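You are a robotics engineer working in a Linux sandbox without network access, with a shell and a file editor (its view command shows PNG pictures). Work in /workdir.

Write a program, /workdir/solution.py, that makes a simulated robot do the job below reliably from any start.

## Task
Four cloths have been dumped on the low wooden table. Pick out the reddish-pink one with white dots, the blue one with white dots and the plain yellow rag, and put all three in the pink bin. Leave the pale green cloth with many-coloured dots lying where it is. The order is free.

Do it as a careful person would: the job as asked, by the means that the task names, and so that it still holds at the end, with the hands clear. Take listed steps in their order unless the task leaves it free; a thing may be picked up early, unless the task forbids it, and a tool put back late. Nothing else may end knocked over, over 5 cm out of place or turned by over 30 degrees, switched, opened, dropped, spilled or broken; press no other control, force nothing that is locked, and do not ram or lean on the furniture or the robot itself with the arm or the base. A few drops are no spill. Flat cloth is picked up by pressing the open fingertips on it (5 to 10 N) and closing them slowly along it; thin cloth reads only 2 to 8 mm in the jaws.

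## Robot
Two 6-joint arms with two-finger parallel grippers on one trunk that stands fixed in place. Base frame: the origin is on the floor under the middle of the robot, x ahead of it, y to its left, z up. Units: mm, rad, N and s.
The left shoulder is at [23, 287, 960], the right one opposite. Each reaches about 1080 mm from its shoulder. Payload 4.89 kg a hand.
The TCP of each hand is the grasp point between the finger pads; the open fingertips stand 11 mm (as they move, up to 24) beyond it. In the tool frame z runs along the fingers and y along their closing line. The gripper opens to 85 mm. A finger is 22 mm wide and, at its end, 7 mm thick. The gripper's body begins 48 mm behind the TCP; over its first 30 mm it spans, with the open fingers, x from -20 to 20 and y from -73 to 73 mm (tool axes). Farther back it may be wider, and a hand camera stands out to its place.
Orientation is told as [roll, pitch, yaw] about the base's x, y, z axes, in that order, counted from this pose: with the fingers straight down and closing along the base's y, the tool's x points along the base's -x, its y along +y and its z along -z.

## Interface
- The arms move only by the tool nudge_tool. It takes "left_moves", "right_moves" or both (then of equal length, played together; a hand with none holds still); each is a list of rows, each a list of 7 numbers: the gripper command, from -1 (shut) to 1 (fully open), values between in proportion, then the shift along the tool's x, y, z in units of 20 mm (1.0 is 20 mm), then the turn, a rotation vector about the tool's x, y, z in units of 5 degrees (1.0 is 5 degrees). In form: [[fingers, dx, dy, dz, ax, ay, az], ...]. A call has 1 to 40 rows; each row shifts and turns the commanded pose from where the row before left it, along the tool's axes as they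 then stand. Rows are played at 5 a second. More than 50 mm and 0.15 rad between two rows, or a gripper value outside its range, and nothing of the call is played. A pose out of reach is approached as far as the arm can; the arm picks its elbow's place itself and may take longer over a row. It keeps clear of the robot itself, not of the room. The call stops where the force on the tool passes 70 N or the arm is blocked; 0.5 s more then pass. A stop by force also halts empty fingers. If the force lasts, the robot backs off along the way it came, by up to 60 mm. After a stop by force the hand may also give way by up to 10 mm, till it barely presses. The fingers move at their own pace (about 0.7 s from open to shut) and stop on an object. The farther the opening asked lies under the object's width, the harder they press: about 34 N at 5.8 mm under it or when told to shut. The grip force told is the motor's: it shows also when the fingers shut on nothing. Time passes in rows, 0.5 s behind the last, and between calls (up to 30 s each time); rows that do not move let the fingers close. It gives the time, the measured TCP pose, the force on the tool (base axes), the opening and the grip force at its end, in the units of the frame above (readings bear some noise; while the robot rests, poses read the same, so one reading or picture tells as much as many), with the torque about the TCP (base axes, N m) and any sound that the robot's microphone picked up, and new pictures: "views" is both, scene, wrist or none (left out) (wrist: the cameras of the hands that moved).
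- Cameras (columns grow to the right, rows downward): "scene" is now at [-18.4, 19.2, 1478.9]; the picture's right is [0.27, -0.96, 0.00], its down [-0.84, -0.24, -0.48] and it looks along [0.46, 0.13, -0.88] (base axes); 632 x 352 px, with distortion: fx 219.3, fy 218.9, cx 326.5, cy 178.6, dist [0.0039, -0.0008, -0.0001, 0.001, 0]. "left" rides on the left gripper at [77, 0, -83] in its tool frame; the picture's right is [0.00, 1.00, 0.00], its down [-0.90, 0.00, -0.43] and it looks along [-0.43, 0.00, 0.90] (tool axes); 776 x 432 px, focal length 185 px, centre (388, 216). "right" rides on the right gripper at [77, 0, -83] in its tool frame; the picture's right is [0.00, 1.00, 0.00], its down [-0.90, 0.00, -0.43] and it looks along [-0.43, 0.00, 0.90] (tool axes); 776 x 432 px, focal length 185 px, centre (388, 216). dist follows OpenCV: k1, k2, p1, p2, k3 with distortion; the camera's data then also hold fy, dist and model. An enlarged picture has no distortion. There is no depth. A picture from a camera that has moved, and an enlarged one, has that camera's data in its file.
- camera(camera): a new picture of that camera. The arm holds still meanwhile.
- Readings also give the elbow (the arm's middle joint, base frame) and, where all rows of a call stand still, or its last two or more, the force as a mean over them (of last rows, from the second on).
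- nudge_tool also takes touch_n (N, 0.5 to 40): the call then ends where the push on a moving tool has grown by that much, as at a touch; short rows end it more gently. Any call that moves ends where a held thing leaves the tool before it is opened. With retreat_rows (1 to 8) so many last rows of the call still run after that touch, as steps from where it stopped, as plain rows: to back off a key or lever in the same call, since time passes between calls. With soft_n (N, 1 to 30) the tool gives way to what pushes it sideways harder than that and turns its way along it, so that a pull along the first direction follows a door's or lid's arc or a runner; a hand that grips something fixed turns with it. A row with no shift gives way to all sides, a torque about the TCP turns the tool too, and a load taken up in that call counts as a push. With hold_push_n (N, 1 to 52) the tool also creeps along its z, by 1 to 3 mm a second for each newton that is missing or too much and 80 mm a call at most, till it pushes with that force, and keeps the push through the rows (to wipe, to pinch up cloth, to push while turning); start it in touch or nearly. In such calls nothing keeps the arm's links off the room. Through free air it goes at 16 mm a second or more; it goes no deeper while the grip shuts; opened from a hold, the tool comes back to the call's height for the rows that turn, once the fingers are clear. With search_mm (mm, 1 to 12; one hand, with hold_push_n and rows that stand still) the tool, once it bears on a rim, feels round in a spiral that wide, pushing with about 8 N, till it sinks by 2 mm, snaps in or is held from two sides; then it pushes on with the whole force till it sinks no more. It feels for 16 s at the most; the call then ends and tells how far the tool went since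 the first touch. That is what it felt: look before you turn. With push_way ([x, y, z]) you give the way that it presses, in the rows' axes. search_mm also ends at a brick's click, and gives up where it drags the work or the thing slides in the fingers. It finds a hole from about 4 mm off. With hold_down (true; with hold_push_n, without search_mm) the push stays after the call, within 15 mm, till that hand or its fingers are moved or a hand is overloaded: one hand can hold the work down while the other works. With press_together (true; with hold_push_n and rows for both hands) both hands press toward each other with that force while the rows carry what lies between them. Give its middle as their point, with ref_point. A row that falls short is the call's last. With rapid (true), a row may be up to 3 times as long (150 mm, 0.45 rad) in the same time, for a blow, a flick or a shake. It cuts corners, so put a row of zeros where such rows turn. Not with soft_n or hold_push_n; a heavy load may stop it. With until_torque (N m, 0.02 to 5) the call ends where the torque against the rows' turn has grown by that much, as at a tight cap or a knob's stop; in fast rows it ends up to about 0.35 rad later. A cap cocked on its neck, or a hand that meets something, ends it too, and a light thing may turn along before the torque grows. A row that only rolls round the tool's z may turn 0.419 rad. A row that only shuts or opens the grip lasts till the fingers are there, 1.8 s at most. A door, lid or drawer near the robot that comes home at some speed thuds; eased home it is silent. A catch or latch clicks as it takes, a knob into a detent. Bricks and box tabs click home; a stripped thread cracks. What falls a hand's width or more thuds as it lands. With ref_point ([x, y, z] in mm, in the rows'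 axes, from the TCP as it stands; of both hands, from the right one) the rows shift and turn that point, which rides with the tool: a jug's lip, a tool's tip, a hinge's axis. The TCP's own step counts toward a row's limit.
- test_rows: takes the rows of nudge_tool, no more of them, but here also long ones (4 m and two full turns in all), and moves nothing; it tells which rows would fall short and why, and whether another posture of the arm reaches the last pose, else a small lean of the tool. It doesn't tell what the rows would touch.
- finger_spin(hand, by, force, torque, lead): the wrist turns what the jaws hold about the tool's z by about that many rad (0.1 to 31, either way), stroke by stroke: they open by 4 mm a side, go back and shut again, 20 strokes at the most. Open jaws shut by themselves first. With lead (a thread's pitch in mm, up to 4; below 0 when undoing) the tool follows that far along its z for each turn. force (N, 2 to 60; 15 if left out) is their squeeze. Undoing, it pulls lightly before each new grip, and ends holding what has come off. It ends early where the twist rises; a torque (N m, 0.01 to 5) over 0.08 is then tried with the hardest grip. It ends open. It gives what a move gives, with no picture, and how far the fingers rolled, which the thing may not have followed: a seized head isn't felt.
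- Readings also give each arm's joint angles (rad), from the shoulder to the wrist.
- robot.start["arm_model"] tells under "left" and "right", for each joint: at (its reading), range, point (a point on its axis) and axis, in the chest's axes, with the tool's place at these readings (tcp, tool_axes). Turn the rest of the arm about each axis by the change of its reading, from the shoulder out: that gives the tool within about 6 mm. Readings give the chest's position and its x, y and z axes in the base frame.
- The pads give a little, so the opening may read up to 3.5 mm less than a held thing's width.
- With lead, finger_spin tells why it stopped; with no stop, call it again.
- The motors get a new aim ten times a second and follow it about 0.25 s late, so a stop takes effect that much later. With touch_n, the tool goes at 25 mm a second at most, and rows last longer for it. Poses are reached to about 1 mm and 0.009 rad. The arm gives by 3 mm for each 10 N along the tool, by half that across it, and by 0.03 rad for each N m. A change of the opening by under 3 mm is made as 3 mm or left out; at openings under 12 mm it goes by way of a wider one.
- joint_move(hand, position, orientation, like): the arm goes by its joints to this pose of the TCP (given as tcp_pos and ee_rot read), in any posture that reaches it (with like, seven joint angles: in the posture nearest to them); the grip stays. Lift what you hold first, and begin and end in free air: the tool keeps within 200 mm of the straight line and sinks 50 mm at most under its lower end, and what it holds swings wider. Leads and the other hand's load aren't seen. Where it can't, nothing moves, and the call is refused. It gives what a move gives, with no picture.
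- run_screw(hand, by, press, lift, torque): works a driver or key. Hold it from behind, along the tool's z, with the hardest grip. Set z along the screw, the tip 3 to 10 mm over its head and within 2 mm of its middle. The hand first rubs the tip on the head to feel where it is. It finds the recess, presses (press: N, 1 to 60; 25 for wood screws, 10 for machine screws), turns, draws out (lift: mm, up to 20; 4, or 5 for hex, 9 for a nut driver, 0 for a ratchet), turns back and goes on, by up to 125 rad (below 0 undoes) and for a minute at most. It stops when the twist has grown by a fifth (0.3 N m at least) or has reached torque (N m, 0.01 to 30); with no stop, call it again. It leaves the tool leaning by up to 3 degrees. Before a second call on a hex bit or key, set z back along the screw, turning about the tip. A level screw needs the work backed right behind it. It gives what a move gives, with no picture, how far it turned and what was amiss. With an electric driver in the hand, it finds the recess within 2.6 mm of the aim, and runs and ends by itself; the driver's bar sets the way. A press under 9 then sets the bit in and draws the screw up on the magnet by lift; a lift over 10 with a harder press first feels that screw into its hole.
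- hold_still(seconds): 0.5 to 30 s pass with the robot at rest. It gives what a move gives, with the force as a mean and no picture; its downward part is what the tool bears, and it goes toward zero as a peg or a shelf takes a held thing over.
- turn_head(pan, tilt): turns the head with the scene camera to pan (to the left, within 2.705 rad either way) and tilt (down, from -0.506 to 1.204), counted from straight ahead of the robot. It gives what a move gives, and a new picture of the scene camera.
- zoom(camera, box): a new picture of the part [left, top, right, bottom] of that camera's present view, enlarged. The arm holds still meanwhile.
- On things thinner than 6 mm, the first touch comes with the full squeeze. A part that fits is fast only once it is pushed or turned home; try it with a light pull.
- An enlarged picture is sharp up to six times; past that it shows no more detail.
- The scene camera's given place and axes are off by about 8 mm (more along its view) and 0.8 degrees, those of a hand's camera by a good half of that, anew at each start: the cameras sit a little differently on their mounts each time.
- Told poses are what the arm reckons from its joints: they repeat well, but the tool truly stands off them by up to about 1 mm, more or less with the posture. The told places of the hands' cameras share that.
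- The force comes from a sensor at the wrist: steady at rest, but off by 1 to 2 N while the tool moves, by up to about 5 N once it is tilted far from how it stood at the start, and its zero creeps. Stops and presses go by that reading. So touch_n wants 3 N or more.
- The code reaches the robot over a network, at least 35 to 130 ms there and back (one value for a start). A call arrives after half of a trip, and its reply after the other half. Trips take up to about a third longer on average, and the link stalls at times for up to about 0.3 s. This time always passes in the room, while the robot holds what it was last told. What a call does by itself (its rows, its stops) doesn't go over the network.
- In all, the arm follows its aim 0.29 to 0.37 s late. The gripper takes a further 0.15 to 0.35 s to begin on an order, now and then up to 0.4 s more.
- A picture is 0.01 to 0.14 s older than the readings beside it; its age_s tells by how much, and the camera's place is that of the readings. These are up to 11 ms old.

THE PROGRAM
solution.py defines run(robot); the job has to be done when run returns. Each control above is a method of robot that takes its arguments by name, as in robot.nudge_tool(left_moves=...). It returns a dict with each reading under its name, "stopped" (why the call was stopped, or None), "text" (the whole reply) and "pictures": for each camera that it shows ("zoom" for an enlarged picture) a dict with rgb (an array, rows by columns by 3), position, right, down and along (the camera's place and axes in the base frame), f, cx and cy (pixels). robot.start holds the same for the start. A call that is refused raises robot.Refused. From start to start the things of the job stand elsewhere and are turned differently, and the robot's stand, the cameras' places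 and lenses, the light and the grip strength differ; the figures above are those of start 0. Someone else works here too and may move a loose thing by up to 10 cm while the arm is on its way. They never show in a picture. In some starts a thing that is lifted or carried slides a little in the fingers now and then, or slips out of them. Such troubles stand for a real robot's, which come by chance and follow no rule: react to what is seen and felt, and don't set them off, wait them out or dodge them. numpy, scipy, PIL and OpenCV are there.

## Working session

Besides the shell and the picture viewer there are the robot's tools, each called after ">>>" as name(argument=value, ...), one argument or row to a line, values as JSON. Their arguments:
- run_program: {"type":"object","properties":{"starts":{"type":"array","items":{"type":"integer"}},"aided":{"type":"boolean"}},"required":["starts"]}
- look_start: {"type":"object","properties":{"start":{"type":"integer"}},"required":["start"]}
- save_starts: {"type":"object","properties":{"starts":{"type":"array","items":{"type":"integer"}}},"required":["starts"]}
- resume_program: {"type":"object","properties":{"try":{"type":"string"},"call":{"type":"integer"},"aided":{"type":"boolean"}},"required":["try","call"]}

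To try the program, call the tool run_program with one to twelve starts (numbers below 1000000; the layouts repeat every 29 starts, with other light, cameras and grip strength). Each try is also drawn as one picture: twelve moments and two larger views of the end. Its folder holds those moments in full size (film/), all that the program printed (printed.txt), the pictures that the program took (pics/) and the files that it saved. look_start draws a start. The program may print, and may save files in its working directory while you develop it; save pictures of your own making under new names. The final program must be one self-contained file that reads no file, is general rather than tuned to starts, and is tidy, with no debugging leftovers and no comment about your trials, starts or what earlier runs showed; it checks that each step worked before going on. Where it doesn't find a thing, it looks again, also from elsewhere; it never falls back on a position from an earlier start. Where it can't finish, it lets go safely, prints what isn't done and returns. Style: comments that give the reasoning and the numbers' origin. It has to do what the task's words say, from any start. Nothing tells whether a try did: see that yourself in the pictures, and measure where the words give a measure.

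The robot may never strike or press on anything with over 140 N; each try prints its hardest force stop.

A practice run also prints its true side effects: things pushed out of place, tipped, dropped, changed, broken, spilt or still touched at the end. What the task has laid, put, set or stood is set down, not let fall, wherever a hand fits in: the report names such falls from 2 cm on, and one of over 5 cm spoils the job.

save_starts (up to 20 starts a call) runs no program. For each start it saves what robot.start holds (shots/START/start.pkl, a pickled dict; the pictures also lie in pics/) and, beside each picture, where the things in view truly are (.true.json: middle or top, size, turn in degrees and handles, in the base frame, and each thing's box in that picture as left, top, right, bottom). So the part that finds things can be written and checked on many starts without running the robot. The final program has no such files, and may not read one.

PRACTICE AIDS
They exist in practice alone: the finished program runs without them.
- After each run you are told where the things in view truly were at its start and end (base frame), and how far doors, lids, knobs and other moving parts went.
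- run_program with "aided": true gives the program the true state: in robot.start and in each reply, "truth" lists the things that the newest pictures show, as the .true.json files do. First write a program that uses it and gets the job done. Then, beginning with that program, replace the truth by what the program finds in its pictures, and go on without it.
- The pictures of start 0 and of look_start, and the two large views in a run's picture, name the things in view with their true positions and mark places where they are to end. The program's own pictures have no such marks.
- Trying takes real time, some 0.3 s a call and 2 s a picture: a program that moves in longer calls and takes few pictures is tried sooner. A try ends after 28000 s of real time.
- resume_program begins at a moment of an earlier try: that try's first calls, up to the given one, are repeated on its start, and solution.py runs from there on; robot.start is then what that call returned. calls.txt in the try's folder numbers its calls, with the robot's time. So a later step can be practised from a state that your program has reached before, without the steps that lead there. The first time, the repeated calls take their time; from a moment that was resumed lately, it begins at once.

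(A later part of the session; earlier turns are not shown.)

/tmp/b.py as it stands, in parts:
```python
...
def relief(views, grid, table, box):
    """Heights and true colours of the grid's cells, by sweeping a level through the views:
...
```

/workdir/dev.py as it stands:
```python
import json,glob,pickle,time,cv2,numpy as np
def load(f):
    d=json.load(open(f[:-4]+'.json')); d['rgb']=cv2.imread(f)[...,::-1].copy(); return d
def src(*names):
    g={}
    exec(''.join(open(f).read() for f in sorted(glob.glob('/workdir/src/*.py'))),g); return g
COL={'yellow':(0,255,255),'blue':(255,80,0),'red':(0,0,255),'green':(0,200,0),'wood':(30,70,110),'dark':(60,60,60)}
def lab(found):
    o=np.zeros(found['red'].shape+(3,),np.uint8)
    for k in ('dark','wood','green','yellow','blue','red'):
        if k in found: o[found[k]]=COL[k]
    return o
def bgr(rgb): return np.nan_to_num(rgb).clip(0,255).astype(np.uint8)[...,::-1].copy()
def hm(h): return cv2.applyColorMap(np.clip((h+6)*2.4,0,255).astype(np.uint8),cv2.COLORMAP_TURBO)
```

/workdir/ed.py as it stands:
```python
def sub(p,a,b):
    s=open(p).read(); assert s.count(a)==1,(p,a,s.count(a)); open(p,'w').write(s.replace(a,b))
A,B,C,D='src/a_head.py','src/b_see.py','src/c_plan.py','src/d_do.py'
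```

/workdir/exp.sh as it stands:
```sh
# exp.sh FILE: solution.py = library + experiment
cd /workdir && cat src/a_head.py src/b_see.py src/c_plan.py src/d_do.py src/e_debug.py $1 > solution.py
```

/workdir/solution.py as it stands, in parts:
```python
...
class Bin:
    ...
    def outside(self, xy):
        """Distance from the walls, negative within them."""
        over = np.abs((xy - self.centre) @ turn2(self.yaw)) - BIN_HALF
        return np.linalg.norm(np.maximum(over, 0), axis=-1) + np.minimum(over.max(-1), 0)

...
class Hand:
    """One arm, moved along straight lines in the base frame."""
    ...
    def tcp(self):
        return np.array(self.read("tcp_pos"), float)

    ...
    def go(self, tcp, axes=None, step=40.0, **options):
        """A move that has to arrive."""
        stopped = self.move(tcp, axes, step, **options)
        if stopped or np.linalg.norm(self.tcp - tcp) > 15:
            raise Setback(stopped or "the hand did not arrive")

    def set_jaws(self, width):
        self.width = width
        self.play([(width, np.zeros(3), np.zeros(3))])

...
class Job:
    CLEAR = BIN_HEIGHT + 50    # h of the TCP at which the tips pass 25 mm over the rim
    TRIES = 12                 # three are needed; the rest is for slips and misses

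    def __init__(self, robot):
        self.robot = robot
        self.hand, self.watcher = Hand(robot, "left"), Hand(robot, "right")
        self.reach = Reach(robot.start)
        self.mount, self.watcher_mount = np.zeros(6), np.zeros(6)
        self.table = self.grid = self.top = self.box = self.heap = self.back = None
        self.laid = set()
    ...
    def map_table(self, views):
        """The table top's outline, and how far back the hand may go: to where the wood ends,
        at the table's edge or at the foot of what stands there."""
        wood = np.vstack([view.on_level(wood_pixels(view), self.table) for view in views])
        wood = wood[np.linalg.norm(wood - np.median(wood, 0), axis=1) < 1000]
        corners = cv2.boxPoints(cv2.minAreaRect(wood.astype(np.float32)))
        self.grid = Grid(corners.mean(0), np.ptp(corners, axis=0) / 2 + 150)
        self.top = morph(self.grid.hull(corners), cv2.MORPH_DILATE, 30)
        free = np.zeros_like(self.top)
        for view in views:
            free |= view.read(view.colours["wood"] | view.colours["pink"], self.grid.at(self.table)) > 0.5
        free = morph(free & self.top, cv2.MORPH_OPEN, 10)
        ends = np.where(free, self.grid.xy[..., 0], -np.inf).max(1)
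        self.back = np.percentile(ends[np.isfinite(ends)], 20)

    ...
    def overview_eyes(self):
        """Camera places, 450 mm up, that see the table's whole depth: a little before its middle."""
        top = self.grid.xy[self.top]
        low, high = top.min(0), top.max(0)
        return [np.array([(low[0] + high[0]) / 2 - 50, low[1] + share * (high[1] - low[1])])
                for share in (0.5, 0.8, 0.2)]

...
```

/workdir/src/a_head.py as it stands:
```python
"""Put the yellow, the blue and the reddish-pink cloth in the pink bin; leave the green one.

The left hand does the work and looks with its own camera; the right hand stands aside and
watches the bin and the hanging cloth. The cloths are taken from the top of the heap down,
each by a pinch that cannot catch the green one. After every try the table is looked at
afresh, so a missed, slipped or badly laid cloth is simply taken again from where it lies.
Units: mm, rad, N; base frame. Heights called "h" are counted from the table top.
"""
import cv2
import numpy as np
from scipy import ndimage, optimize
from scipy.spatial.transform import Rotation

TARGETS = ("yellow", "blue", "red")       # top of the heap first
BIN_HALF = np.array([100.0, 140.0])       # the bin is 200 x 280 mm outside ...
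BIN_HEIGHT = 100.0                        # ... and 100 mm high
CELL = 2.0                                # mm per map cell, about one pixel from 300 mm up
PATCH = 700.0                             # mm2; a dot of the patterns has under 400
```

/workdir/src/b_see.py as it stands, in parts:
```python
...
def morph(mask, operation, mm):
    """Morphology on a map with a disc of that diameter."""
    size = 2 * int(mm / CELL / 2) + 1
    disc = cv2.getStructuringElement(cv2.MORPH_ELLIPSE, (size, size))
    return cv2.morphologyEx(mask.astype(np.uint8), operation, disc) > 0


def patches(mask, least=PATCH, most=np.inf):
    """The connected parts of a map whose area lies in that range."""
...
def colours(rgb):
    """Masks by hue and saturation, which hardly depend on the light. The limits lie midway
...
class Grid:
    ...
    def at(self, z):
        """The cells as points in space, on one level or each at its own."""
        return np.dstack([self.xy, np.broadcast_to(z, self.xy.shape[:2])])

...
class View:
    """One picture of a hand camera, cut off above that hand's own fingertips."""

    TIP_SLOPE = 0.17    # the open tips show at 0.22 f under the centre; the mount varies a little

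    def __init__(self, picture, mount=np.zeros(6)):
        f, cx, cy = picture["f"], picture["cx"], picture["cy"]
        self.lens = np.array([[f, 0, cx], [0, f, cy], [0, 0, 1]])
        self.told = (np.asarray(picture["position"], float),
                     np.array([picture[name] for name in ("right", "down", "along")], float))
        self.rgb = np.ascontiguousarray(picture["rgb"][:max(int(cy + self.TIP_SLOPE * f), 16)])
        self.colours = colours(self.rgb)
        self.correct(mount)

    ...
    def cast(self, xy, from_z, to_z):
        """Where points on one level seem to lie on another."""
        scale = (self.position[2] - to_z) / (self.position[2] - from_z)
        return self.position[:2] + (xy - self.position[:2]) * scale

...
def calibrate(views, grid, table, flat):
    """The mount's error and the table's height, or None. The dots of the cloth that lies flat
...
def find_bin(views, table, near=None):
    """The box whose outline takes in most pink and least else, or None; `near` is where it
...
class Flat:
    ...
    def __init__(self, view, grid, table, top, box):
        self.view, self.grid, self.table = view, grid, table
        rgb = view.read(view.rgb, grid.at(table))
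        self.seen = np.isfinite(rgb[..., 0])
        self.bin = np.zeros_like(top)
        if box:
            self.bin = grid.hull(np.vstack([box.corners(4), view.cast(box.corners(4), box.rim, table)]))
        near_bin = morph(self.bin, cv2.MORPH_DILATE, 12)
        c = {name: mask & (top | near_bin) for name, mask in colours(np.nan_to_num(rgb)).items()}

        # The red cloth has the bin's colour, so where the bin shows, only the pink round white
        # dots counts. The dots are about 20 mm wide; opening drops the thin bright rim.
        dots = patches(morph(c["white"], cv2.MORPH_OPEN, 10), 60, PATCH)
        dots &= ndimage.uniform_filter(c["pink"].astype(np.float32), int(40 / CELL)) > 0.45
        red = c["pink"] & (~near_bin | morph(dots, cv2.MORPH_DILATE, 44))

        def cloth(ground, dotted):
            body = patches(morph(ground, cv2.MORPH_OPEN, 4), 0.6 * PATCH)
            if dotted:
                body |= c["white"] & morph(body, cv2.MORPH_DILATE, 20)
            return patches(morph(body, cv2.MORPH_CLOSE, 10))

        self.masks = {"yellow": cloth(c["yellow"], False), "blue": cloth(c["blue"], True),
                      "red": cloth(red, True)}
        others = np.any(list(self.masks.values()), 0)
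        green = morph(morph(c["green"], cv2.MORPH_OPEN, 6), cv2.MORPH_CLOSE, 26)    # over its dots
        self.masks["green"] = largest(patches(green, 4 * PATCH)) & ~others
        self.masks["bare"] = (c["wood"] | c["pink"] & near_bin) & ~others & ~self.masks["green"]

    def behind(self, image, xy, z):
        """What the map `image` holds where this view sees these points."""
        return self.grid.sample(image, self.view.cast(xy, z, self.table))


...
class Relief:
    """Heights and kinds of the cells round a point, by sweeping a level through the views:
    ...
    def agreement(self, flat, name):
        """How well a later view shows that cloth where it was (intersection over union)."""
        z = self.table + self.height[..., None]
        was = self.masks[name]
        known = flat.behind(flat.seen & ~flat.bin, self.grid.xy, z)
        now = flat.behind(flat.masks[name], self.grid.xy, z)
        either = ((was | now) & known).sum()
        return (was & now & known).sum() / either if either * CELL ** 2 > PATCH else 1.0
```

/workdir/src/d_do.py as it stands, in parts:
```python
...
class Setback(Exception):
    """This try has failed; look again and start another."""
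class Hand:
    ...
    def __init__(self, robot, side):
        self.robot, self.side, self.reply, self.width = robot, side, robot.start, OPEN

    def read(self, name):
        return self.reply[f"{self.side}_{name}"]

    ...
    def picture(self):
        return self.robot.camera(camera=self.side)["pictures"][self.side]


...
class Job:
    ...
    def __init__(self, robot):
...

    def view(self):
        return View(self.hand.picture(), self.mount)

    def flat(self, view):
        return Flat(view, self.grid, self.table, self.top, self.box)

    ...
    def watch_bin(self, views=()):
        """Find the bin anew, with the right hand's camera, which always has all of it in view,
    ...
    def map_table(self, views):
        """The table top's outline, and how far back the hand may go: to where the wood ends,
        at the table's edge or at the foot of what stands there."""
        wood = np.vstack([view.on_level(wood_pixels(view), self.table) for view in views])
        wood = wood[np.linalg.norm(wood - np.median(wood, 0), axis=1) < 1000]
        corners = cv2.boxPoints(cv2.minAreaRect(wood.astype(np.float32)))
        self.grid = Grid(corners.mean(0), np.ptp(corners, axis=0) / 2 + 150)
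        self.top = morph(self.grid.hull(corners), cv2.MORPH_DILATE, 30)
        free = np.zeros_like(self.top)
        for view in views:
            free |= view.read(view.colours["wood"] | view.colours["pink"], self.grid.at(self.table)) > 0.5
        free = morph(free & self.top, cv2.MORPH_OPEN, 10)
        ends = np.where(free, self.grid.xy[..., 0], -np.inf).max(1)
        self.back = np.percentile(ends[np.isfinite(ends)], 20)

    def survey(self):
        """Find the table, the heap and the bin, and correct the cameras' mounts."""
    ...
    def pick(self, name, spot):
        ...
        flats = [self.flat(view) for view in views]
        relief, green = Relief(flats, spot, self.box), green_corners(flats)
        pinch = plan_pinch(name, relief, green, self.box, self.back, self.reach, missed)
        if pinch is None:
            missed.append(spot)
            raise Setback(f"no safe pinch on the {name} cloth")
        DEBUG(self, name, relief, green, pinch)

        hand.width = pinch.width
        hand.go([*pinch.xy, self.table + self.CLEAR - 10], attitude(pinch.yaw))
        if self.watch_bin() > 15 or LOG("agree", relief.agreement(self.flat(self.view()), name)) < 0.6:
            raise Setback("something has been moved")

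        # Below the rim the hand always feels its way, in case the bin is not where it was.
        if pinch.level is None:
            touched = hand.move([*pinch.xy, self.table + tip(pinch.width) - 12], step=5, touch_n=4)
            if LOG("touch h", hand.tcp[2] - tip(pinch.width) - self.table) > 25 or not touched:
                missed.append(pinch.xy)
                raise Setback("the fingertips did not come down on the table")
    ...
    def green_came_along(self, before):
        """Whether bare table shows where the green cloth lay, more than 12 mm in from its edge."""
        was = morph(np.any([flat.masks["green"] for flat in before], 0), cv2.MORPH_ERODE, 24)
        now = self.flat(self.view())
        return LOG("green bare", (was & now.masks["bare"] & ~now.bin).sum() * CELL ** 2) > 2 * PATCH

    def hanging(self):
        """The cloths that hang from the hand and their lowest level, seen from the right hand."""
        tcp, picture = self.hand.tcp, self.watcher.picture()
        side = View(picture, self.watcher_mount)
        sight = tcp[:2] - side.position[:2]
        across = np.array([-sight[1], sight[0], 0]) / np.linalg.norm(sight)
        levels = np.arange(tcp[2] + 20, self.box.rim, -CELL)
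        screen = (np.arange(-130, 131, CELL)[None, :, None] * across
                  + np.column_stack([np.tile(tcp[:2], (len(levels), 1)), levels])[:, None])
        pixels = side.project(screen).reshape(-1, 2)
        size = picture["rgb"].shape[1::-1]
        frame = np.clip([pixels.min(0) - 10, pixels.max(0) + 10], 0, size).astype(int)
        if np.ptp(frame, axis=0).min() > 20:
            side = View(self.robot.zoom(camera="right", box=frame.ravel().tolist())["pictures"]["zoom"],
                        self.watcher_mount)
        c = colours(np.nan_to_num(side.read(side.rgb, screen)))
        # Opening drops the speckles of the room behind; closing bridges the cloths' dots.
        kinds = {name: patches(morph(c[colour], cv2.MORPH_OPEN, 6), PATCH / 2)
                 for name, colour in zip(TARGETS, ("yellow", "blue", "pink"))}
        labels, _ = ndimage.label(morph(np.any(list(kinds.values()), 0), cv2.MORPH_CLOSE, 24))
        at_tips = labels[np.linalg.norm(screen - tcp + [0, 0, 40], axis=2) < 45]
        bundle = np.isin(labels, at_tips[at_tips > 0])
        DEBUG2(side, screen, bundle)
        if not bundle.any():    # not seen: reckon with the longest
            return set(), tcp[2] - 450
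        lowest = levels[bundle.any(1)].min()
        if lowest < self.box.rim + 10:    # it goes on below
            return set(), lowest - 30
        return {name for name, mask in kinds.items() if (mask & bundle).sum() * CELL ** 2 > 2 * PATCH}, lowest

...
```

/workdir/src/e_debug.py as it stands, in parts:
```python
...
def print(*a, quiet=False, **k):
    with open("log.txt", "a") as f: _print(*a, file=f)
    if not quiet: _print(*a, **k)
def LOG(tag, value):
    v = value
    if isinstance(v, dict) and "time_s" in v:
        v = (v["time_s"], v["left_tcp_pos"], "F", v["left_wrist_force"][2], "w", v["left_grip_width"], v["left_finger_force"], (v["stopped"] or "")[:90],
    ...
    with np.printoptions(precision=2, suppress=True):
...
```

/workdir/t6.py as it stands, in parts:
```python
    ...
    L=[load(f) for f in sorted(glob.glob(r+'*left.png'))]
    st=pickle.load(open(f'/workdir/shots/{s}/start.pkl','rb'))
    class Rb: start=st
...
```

```bash
cd /workdir && python3 - <<'E'
from ed import *
sub(B,'''        near_bin = morph(self.bin, cv2.MORPH_DILATE, 12)
        c = {name: mask & (top | near_bin) for name, mask in colours(np.nan_to_num(rgb)).items()}

        # The red cloth has the bin's colour, so where the bin shows, only the pink round white
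        # dots counts. The dots are about 20 mm wide; opening drops the thin bright rim.
        dots = patches(morph(c["white"], cv2.MORPH_OPEN, 10), 60, PATCH)
        dots &= ndimage.uniform_filter(c["pink"].astype(np.float32), int(40 / CELL)) > 0.45
        red = c["pink"] & (~near_bin | morph(dots, cv2.MORPH_DILATE, 44))
''','''        near_bin = morph(self.bin, cv2.MORPH_DILATE, 20)
        c = colours(np.nan_to_num(rgb))

        # The red cloth has the bin's colour, so where the bin shows, only the pink round white
        # dots counts. The dots are about 20 mm wide; opening drops the thin bright rim.
        dots = patches(morph(c["white"], cv2.MORPH_OPEN, 10), 60, PATCH)
        dots &= ndimage.uniform_filter(c["pink"] - 2.0 * c["blue"], int(40 / CELL)) > 0.45
        c = {name: mask & (top | near_bin) for name, mask in c.items()}
        red = c["pink"] & (~near_bin | morph(dots, cv2.MORPH_DILATE, 44))
''')
sub(B,'''        self.seen = np.isfinite(rgb[..., 0])
''','')
sub(B,'''        known = flat.behind(flat.seen & ~flat.bin, self.grid.xy, z)
''','''        known = flat.behind(np.any(list(flat.masks.values()), 0) & ~flat.bin, self.grid.xy, z)
''')
sub(B,'''return (was & now & known).sum() / either if either * CELL ** 2 > PATCH else 1.0''','''return (was & now & known).sum() / either if either * CELL ** 2 > 2 * PATCH else 1.0''')
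sub(B,'''    """One picture of a hand camera, cut off above that hand's own fingertips."""''','''    """One picture of a hand camera; unless `whole`, cut off above that hand's own fingertips."""''')
sub(B,'''    def __init__(self, picture, mount=np.zeros(6)):''','''    def __init__(self, picture, mount=np.zeros(6), whole=False):''')
sub(B,'''        self.rgb = np.ascontiguousarray(picture["rgb"][:max(int(cy + self.TIP_SLOPE * f), 16)])''',
'''        self.rgb = np.ascontiguousarray(picture["rgb"][:None if whole else int(cy + self.TIP_SLOPE * f)])''')
sub(D,'''    def view(self):
        return View(self.hand.picture(), self.mount)
''','''    def view(self, whole=False):
        return View(self.hand.picture(), self.mount, whole)
''')
s=open(D).read()
s=s.replace('relief.agreement(self.flat(self.view()), name)','relief.agreement(self.flat(self.view(whole=True)), name)')
s=s.replace('''        now = self.flat(self.view())
''','''        now = self.flat(self.view(whole=True))
''')
s=s.replace('''        side = View(picture, self.watcher_mount)
        sight''','''        side = View(picture, self.watcher_mount, whole=True)
        sight''').replace('''["pictures"]["zoom"],
                        self.watcher_mount)''','''["pictures"]["zoom"],
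                        self.watcher_mount, whole=True)''')
open(D,'w').write(s)
E
python3 t8.py 011 008
cat > t9.py <<'E'
# agreement and green check, true and with the scene shifted
from dev import *
import sys,re,copy
from multiprocessing import Pool
G=src(); globals().update(G)
def one(r):
    L=[load(f) for f in sorted(glob.glob(r+'/pics/*left.png'))]
    names=re.findall(r'pinch (\w+) \[ *([-\d.]+) +([-\d.]+)',open(r+'/log.txt').read())
    st=pickle.load(open('/workdir/shots/1/start.pkl','rb'))
    class Rb: start=st
    j=Job(Rb); j.table=455.
    V=[View(p) for p in L[2:6]]; j.map_table(V[:1])
    j.mount,j.table=calibrate(V[2:]+V[:2],j.grid,455.,j.flat(V[2]).masks['green']); j.map_table(V[:1])
    j.box=find_bin([View(L[6],j.mount)],j.table)
    idx=[i for i in range(7,len(L)-2) if all(abs(L[k]['position'][2]-765)<12 for k in (i,i+1,i+2))]
    out=[]
    for i,(n,x,y) in zip(idx,names):
        fl=[j.flat(View(p,j.mount)) for p in L[i:i+3]]
        R=Relief(fl,[float(x),float(y)+30],j.box); s=n[0]
        for k in (3,4):
            a=[]
            for d in ([0,0],[25,0],[0,-25],[-50,0]):
                p=dict(L[i+k]); p['position']=np.array(p['position'])+[*d,0]
                a.append(R.agreement(j.flat(View(p,j.mount,True)),n))
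            s+=' '+'/'.join('%d'%(100*x) for x in a)
        was = morph(np.any([f.masks["green"] for f in fl], 0), cv2.MORPH_ERODE, 24); now=j.flat(View(L[i+5],j.mount,True))
        out.append(s+' g%d'%((was & now.masks["bare"] & ~now.bin).sum()*4))
    return r[9:]+' '+' | '.join(out)
if __name__=='__main__':
    with Pool(2) as p:
        for s in p.map(one,sorted(sum([glob.glob(f'runs/{a}*') for a in sys.argv[1:]],[]))): print(s)
E
python3 t9.py 011
```

```text
008_start1 H:ybr H:br H:r H:- B:- H:- H:- B:-
008_start13 H:ybr H:br H:r H:- B:-
008_start7 H:ybr H:br H:r H:- B:-
008_start8 H:ybr H:br H:r H:- B:r
011_start0 H:ybr B:br H:br B:r H:r B:- H:- B:-
011_start10 H:ybr B:br H:br B:r H:r H:r B:- B:- H:- B:-
011_start11 H:ybr B:br H:br B:r H:r B:- H:- B:-
011_start12 H:ybr B:br H:br B:r H:r B:- H:- B:-
011_start16 H:ybr B:br H:br B:r H:r B:- H:- B:-
011_start2 H:ybr B:br H:br B:r H:r B:- H:- B:-
011_start3 H:ybr B:br H:br B:r H:r B:- H:- B:-
011_start4 H:ybr B:br H:br B:r H:r B:- H:- B:-
011_start42 H:ybr B:br H:br B:r H:r B:-7,r1 H:- B:-
011_start5 H:ybr B:br H:br B:r H:r B:- H:- B:-
011_start6 H:ybr B:br H:br B:r H:r B:- H:- B:-
011_start9 H:ybr B:br H:br B:r H:r B:- H:- B:-
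start0 y 97/55/55/29 85/50/48/27 g0 | b 94/76/74/51 80/67/62/47 g60 | r 96/40/32/20 93/39/33/17 g52
start10 y 96/54/54/27 83/48/47/28 g0 | b 94/74/74/52 80/65/62/50 g0 | r 96/41/36/20 92/43/37/19 g0 | r 96/41/32/19 92/49/32/18 g0 | r 100/0/0/0 100/100/100/100 g0
start11 y 96/52/53/29 84/50/47/29 g0 | b 96/72/77/52 83/67/76/46 g0 | r 96/41/32/14 91/49/31/16 g0
start12 y 97/54/55/27 86/49/48/26 g0 | b 97/78/72/53 81/65/60/49 g0 | r 94/40/32/15 92/48/31/19 g0
start16 y 98/54/55/29 87/49/50/28 g0 | b 95/75/71/51 78/63/60/47 g0 | r 96/41/34/20 93/43/30/12 g12
start2 y 96/52/55/27 83/50/46/25 g0 | b 95/75/70/52 84/71/68/49 g0 | r 96/46/34/13 92/43/32/13 g56
start3 y 97/52/55/29 88/56/49/26 g0 | b 97/79/71/52 82/66/61/48 g0 | r 96/40/32/17 95/48/33/18 g0
start4 y 96/54/54/27 86/48/48/27 g0 | b 95/76/75/52 80/67/60/43 g16 | r 95/39/32/19 92/40/33/17 g68
start42 y 96/55/53/25 87/50/44/25 g0 | b 96/76/76/52 85/74/74/46 g0 | r 93/42/32/14 100/100/100/100 g0
start5 y 96/52/55/28 85/47/48/27 g0 | b 97/81/72/51 100/100/100/100 g0 | r 95/44/35/19 100/100/100/100 g0
start6 y 97/53/54/27 89/49/46/28 g0 | b 95/74/75/52 84/67/65/50 g0 | r 94/41/32/19 91/42/32/18 g28
start9 y 97/55/55/28 90/52/48/28 g0 | b 94/75/76/51 83/67/66/50 g0 | r 95/41/33/20 92/40/31/17 g12
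```

```bash
cd /workdir && cat > t7.py <<'E'
from dev import *
G=src(); globals().update(G)
rows=[]
for r,k in (('008_start8',-1),('011_start42',-3)):
    L=[load(f) for f in sorted(glob.glob(f'runs/{r}/pics/*left.png'))]
    st=pickle.load(open(f'/workdir/shots/10/start.pkl','rb'))
    class Rb: start=st
    j=Job(Rb); j.table=455.
    V=[View(p) for p in L[2:6]]; j.map_table(V[:1])
    j.mount,j.table=calibrate(V[2:]+V[:2],j.grid,455.,j.flat(V[2]).masks['green']); j.map_table(V[:1])
    v=View(L[k],j.mount); j.box=find_bin([v],j.table); fl=j.flat(v)
    im=bgr(v.read(v.rgb,j.grid.at(j.table))); o=lab({**fl.masks,'wood':fl.masks['bare']})
    o[morph(fl.bin,cv2.MORPH_GRADIENT,4)&~fl.masks['red']]=255
    c=colours(np.nan_to_num(v.read(v.rgb,j.grid.at(j.table)))); w=np.dstack([c['white']*255,j.top*80,c['pink']*255]).astype(np.uint8)
    cx,cy=((j.box.centre-j.grid.origin)/2).astype(int); cy=max(cy,130)
    rows.append(np.hstack([x[cy-130:cy+130,cx-130:cx+130] for x in (im,o,w)]))
cv2.imwrite('v/a.jpg',cv2.resize(np.vstack([r[:,:min(x.shape[1] for x in rows)] for r in rows]),None,fx=1.6,fy=1.6))
E
python3 t7.py
```

```text
(no output)
```

View /workdir/v/a.jpg

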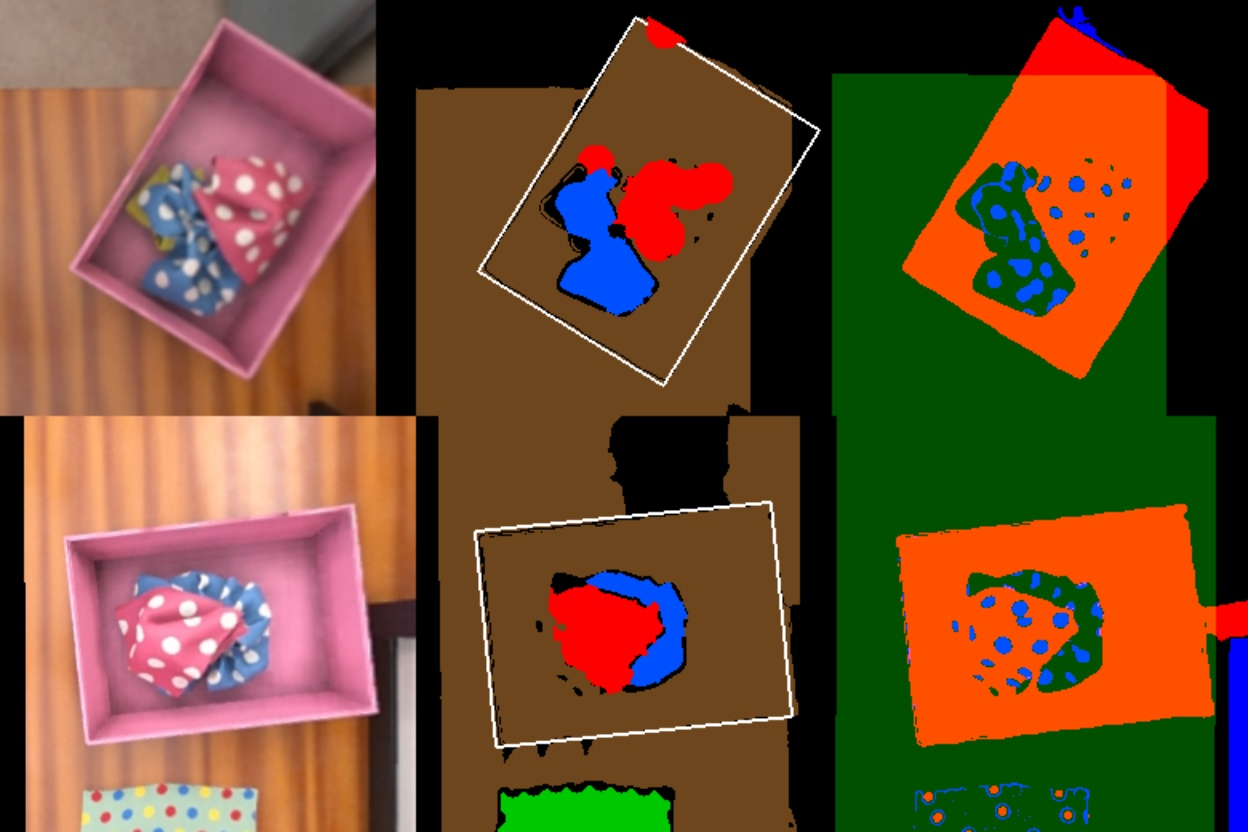

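```bash
cd /workdir && python3 - <<'E'
from ed import *
sub(B,'''        c = colours(np.nan_to_num(rgb))

        # The red cloth has the bin's colour, so where the bin shows, only the pink round white
        # dots counts. The dots are about 20 mm wide; opening drops the thin bright rim.
        dots = patches(morph(c["white"], cv2.MORPH_OPEN, 10), 60, PATCH)
        dots &= ndimage.uniform_filter(c["pink"] - 2.0 * c["blue"], int(40 / CELL)) > 0.45
        c = {name: mask & (top | near_bin) for name, mask in c.items()}
''','''        c = {name: mask & (top | near_bin) for name, mask in colours(np.nan_to_num(rgb)).items()}

        # The red cloth has the bin's colour, so where the bin shows, only the pink round white
        # dots counts. The dots are about 20 mm wide; opening drops the thin bright rim.
        dots = morph(patches(~c["pink"], 60, PATCH), cv2.MORPH_OPEN, 8) & c["white"]
''')
sub(B,'''scale = (self.position[2] - to_z) / (self.position[2] - from_z)''','''scale = (self.position[2] - to_z) / np.maximum(self.position[2] - from_z, 10)''')
sub(D,'''        self.back = np.percentile(ends[np.isfinite(ends)], 20)
''','''        self.back = np.percentile(ends[np.isfinite(ends)], 20)
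        self.top &= self.grid.xy[..., 0] < self.back
''')
sub(D,'''        if self.watch_bin() > 15 or LOG("agree", relief.agreement(self.flat(self.view(whole=True)), name)) < 0.6:
            raise Setback("something has been moved")
''','''        if self.watch_bin() > 15:
            raise Setback("the bin has been moved")
        check_unmoved(0.8)
''')
sub(D,'''        if LOG("agree low", relief.agreement(self.flat(self.view(whole=True)), name)) < 0.5 and len(missed) < 2:
            missed.append(pinch.xy)
            raise Setback("the cloth has been moved")
''','''        check_unmoved(0.65)
''')
sub(D,'''        hand.width = pinch.width
''','''        def check_unmoved(least):
            """A shift by 25 mm takes a quarter or more off the agreement. Each miss lowers the
            bar, so that a cloth that merely looks odd from close by is taken in the end."""
            now = self.flat(self.view(whole=True))
            if LOG("agree", relief.agreement(now, name)) < least - 0.2 * len(missed):
                missed.append(pinch.xy)
                raise Setback(f"the {name} cloth has been moved")

        hand.width = pinch.width
''')
E
python3 t8.py 011 008; python3 t9.py 011_start5 011_start42; python3 t7.py
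```

```text
008_start1 H:ybr H:br H:r H:- B:- H:- H:- B:-
008_start13 H:ybr H:br H:r H:- B:-
008_start7 H:ybr H:br H:r H:- B:-
008_start8 H:ybr H:br H:r H:- B:-
011_start0 H:ybr B:br H:br B:r H:r B:- H:- B:-
011_start10 H:ybr B:br H:br B:r H:r H:r B:- B:- H:- B:-
011_start11 H:ybr B:br H:br B:r H:r B:- H:- B:-
011_start12 H:ybr B:br H:br B:r H:r B:- H:- B:-
011_start16 H:ybr B:br H:br B:r H:r B:- H:- B:-
011_start2 H:ybr B:br H:br B:r H:r B:- H:- B:-
011_start3 H:ybr B:br H:br B:r H:r B:- H:- B:-
011_start4 H:ybr B:br H:br B:r H:r B:- H:- B:-
011_start42 H:ybr B:br H:br B:r H:r B:- H:- B:-
011_start5 H:ybr B:br H:br B:r H:r B:- H:- B:-
011_start6 H:ybr B:br H:br B:r H:r B:- H:- B:-
011_start9 H:ybr B:br H:br B:r H:r B:- H:- B:-
start42 y 96/55/53/25 87/50/44/25 g0 | b 96/76/77/52 85/75/74/46 g0 | r 93/42/32/14 88/43/29/15 g0
start5 y 96/52/55/28 85/47/48/27 g0 | b 97/81/73/51 77/65/58/47 g0 | r 95/44/35/19 90/45/38/21 g0
```

View /workdir/v/a.jpg

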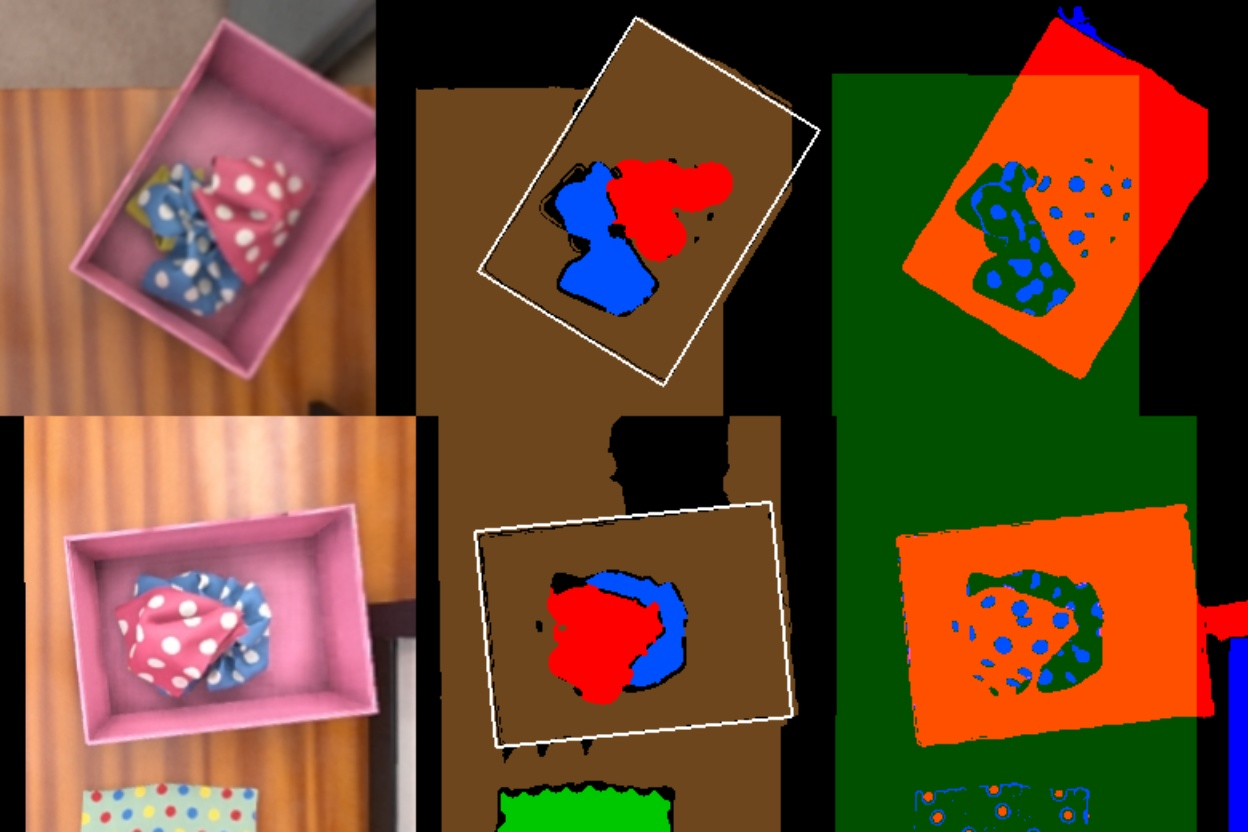

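```bash
cd /workdir && python3 - <<'E'
from ed import *
sub(D,'''        top = self.grid.xy[self.top]
        low, high = top.min(0), top.max(0)
''','''        low, high = self.grid.xy[0, 0] + self.MARGIN, self.grid.xy[-1, -1] - self.MARGIN
''')
sub(D,'''np.ptp(corners, axis=0) / 2 + 150)''','''np.ptp(corners, axis=0) / 2 + self.MARGIN)''')
sub(D,'''    TRIES = 12 ''','''    MARGIN = 150               # of the map round the table, where tall things seem to lie
    TRIES = 12 ''')
import pickle,numpy as np
plan={1:('slip','yellow',3,0.5),2:('slip','blue',2,1.0),3:('rim','blue',0),4:('slip','red',2,1.0),5:('rim','red',0),6:('rim','yellow',0),
      7:('shift','yellow','descend',(0,70)),9:('shift','blue','put2',(60,-50)),10:('shift','yellow','put3',(0,-80)),11:('shift','red','descend',(0,40)),
      13:('rim','red',25),12:('slip','red',1,1.0)}
keys={}
for s,p in plan.items():
    st=pickle.load(open(f'shots/{s}/start.pkl','rb')); keys[tuple(np.round(st['pictures']['scene']['position'],1).tolist())]=p
assert len(keys)==len(plan)
open('tmp/sab.py','w').write('\nPLAN='+repr(keys)+'''
import copy
class Shifted:
    def __init__(s,robot): s.r=robot; s.d=np.zeros(3); s.start=robot.start; s.Refused=robot.Refused
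    def __getattr__(s,n):
        def call(**k):
            out=dict(getattr(s.r,n)(**k))
            for a in ('left_tcp_pos','right_tcp_pos'):
                if a in out: out[a]=np.round(np.array(out[a])-s.d,1).tolist()
            out['pictures']={c:{**p,'position':np.array(p['position'])-s.d} for c,p in (out.get('pictures') or {}).items()}
            return out
        return call
_run=run
def run(robot):
    p=min(PLAN.items(),key=lambda kv:np.linalg.norm(np.array(kv[0])-robot.start['pictures']['scene']['position']))[1]
    print('SAB',p); R=Shifted(robot); S={'name':None,'k':0,'done':False,'job':None}
    pick,carry,move=Job.pick,Job.carry,Hand.move
    def drop(h):
        S['done']=True; print('DROP at',h.tcp); h.set_jaws(25.); h.set_jaws(0.)
    def shift(job):
        S['done']=True; d=np.array([*p[3],0.]); print('SHIFT',d)
        for h in (job.hand,job.watcher):
            keep=h.reply; move(h,h.tcp+d,step=25); h.reply=keep
        R.d=d
    def my_pick(job,name,spot):
        S.update(name=name,k=0,job=job); return pick(job,name,spot)
    def my_carry(job,tcp,axes=None,step=25.,**o):
        S['k']+=1; h=job.hand
        if not S['done'] and S['name']==p[1]:
            if p[0]=='slip' and S['k']==p[2]:
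                h.go(h.tcp+(np.array(tcp)-h.tcp)*p[3],step=step); drop(h)
            if p[0]=='rim' and axes is not None:
                pts=np.linspace(h.tcp,np.array(tcp,float),200); i=np.argmax(job.box.outside(pts[:,:2])<p[2])
                h.go(pts[i],step=step); drop(h); raise Setback('dropped')
            if p[0]=='shift' and p[2]=='put2' and axes is not None and tcp[2]<job.table+160: shift(job)
        return carry(job,tcp,axes,step,**o)
    def my_move(h,tcp,axes=None,step=40.,**o):
        if not S['done'] and S['name']==p[1] and p[0]=='shift' and 'touch_n' in o:
            if (p[2]=='descend' and h.width>0) or (p[2]=='put3' and h.width==0): shift(S['job'])
        return move(h,tcp,axes,step,**o)
    Job.pick,Job.carry,Hand.move=my_pick,my_carry,my_move
    _run(R)
''')
E
sh exp.sh tmp/sab.py; python3 -c "import ast;ast.parse(open('/workdir/solution.py').read())"
```

```text
(no output)
```

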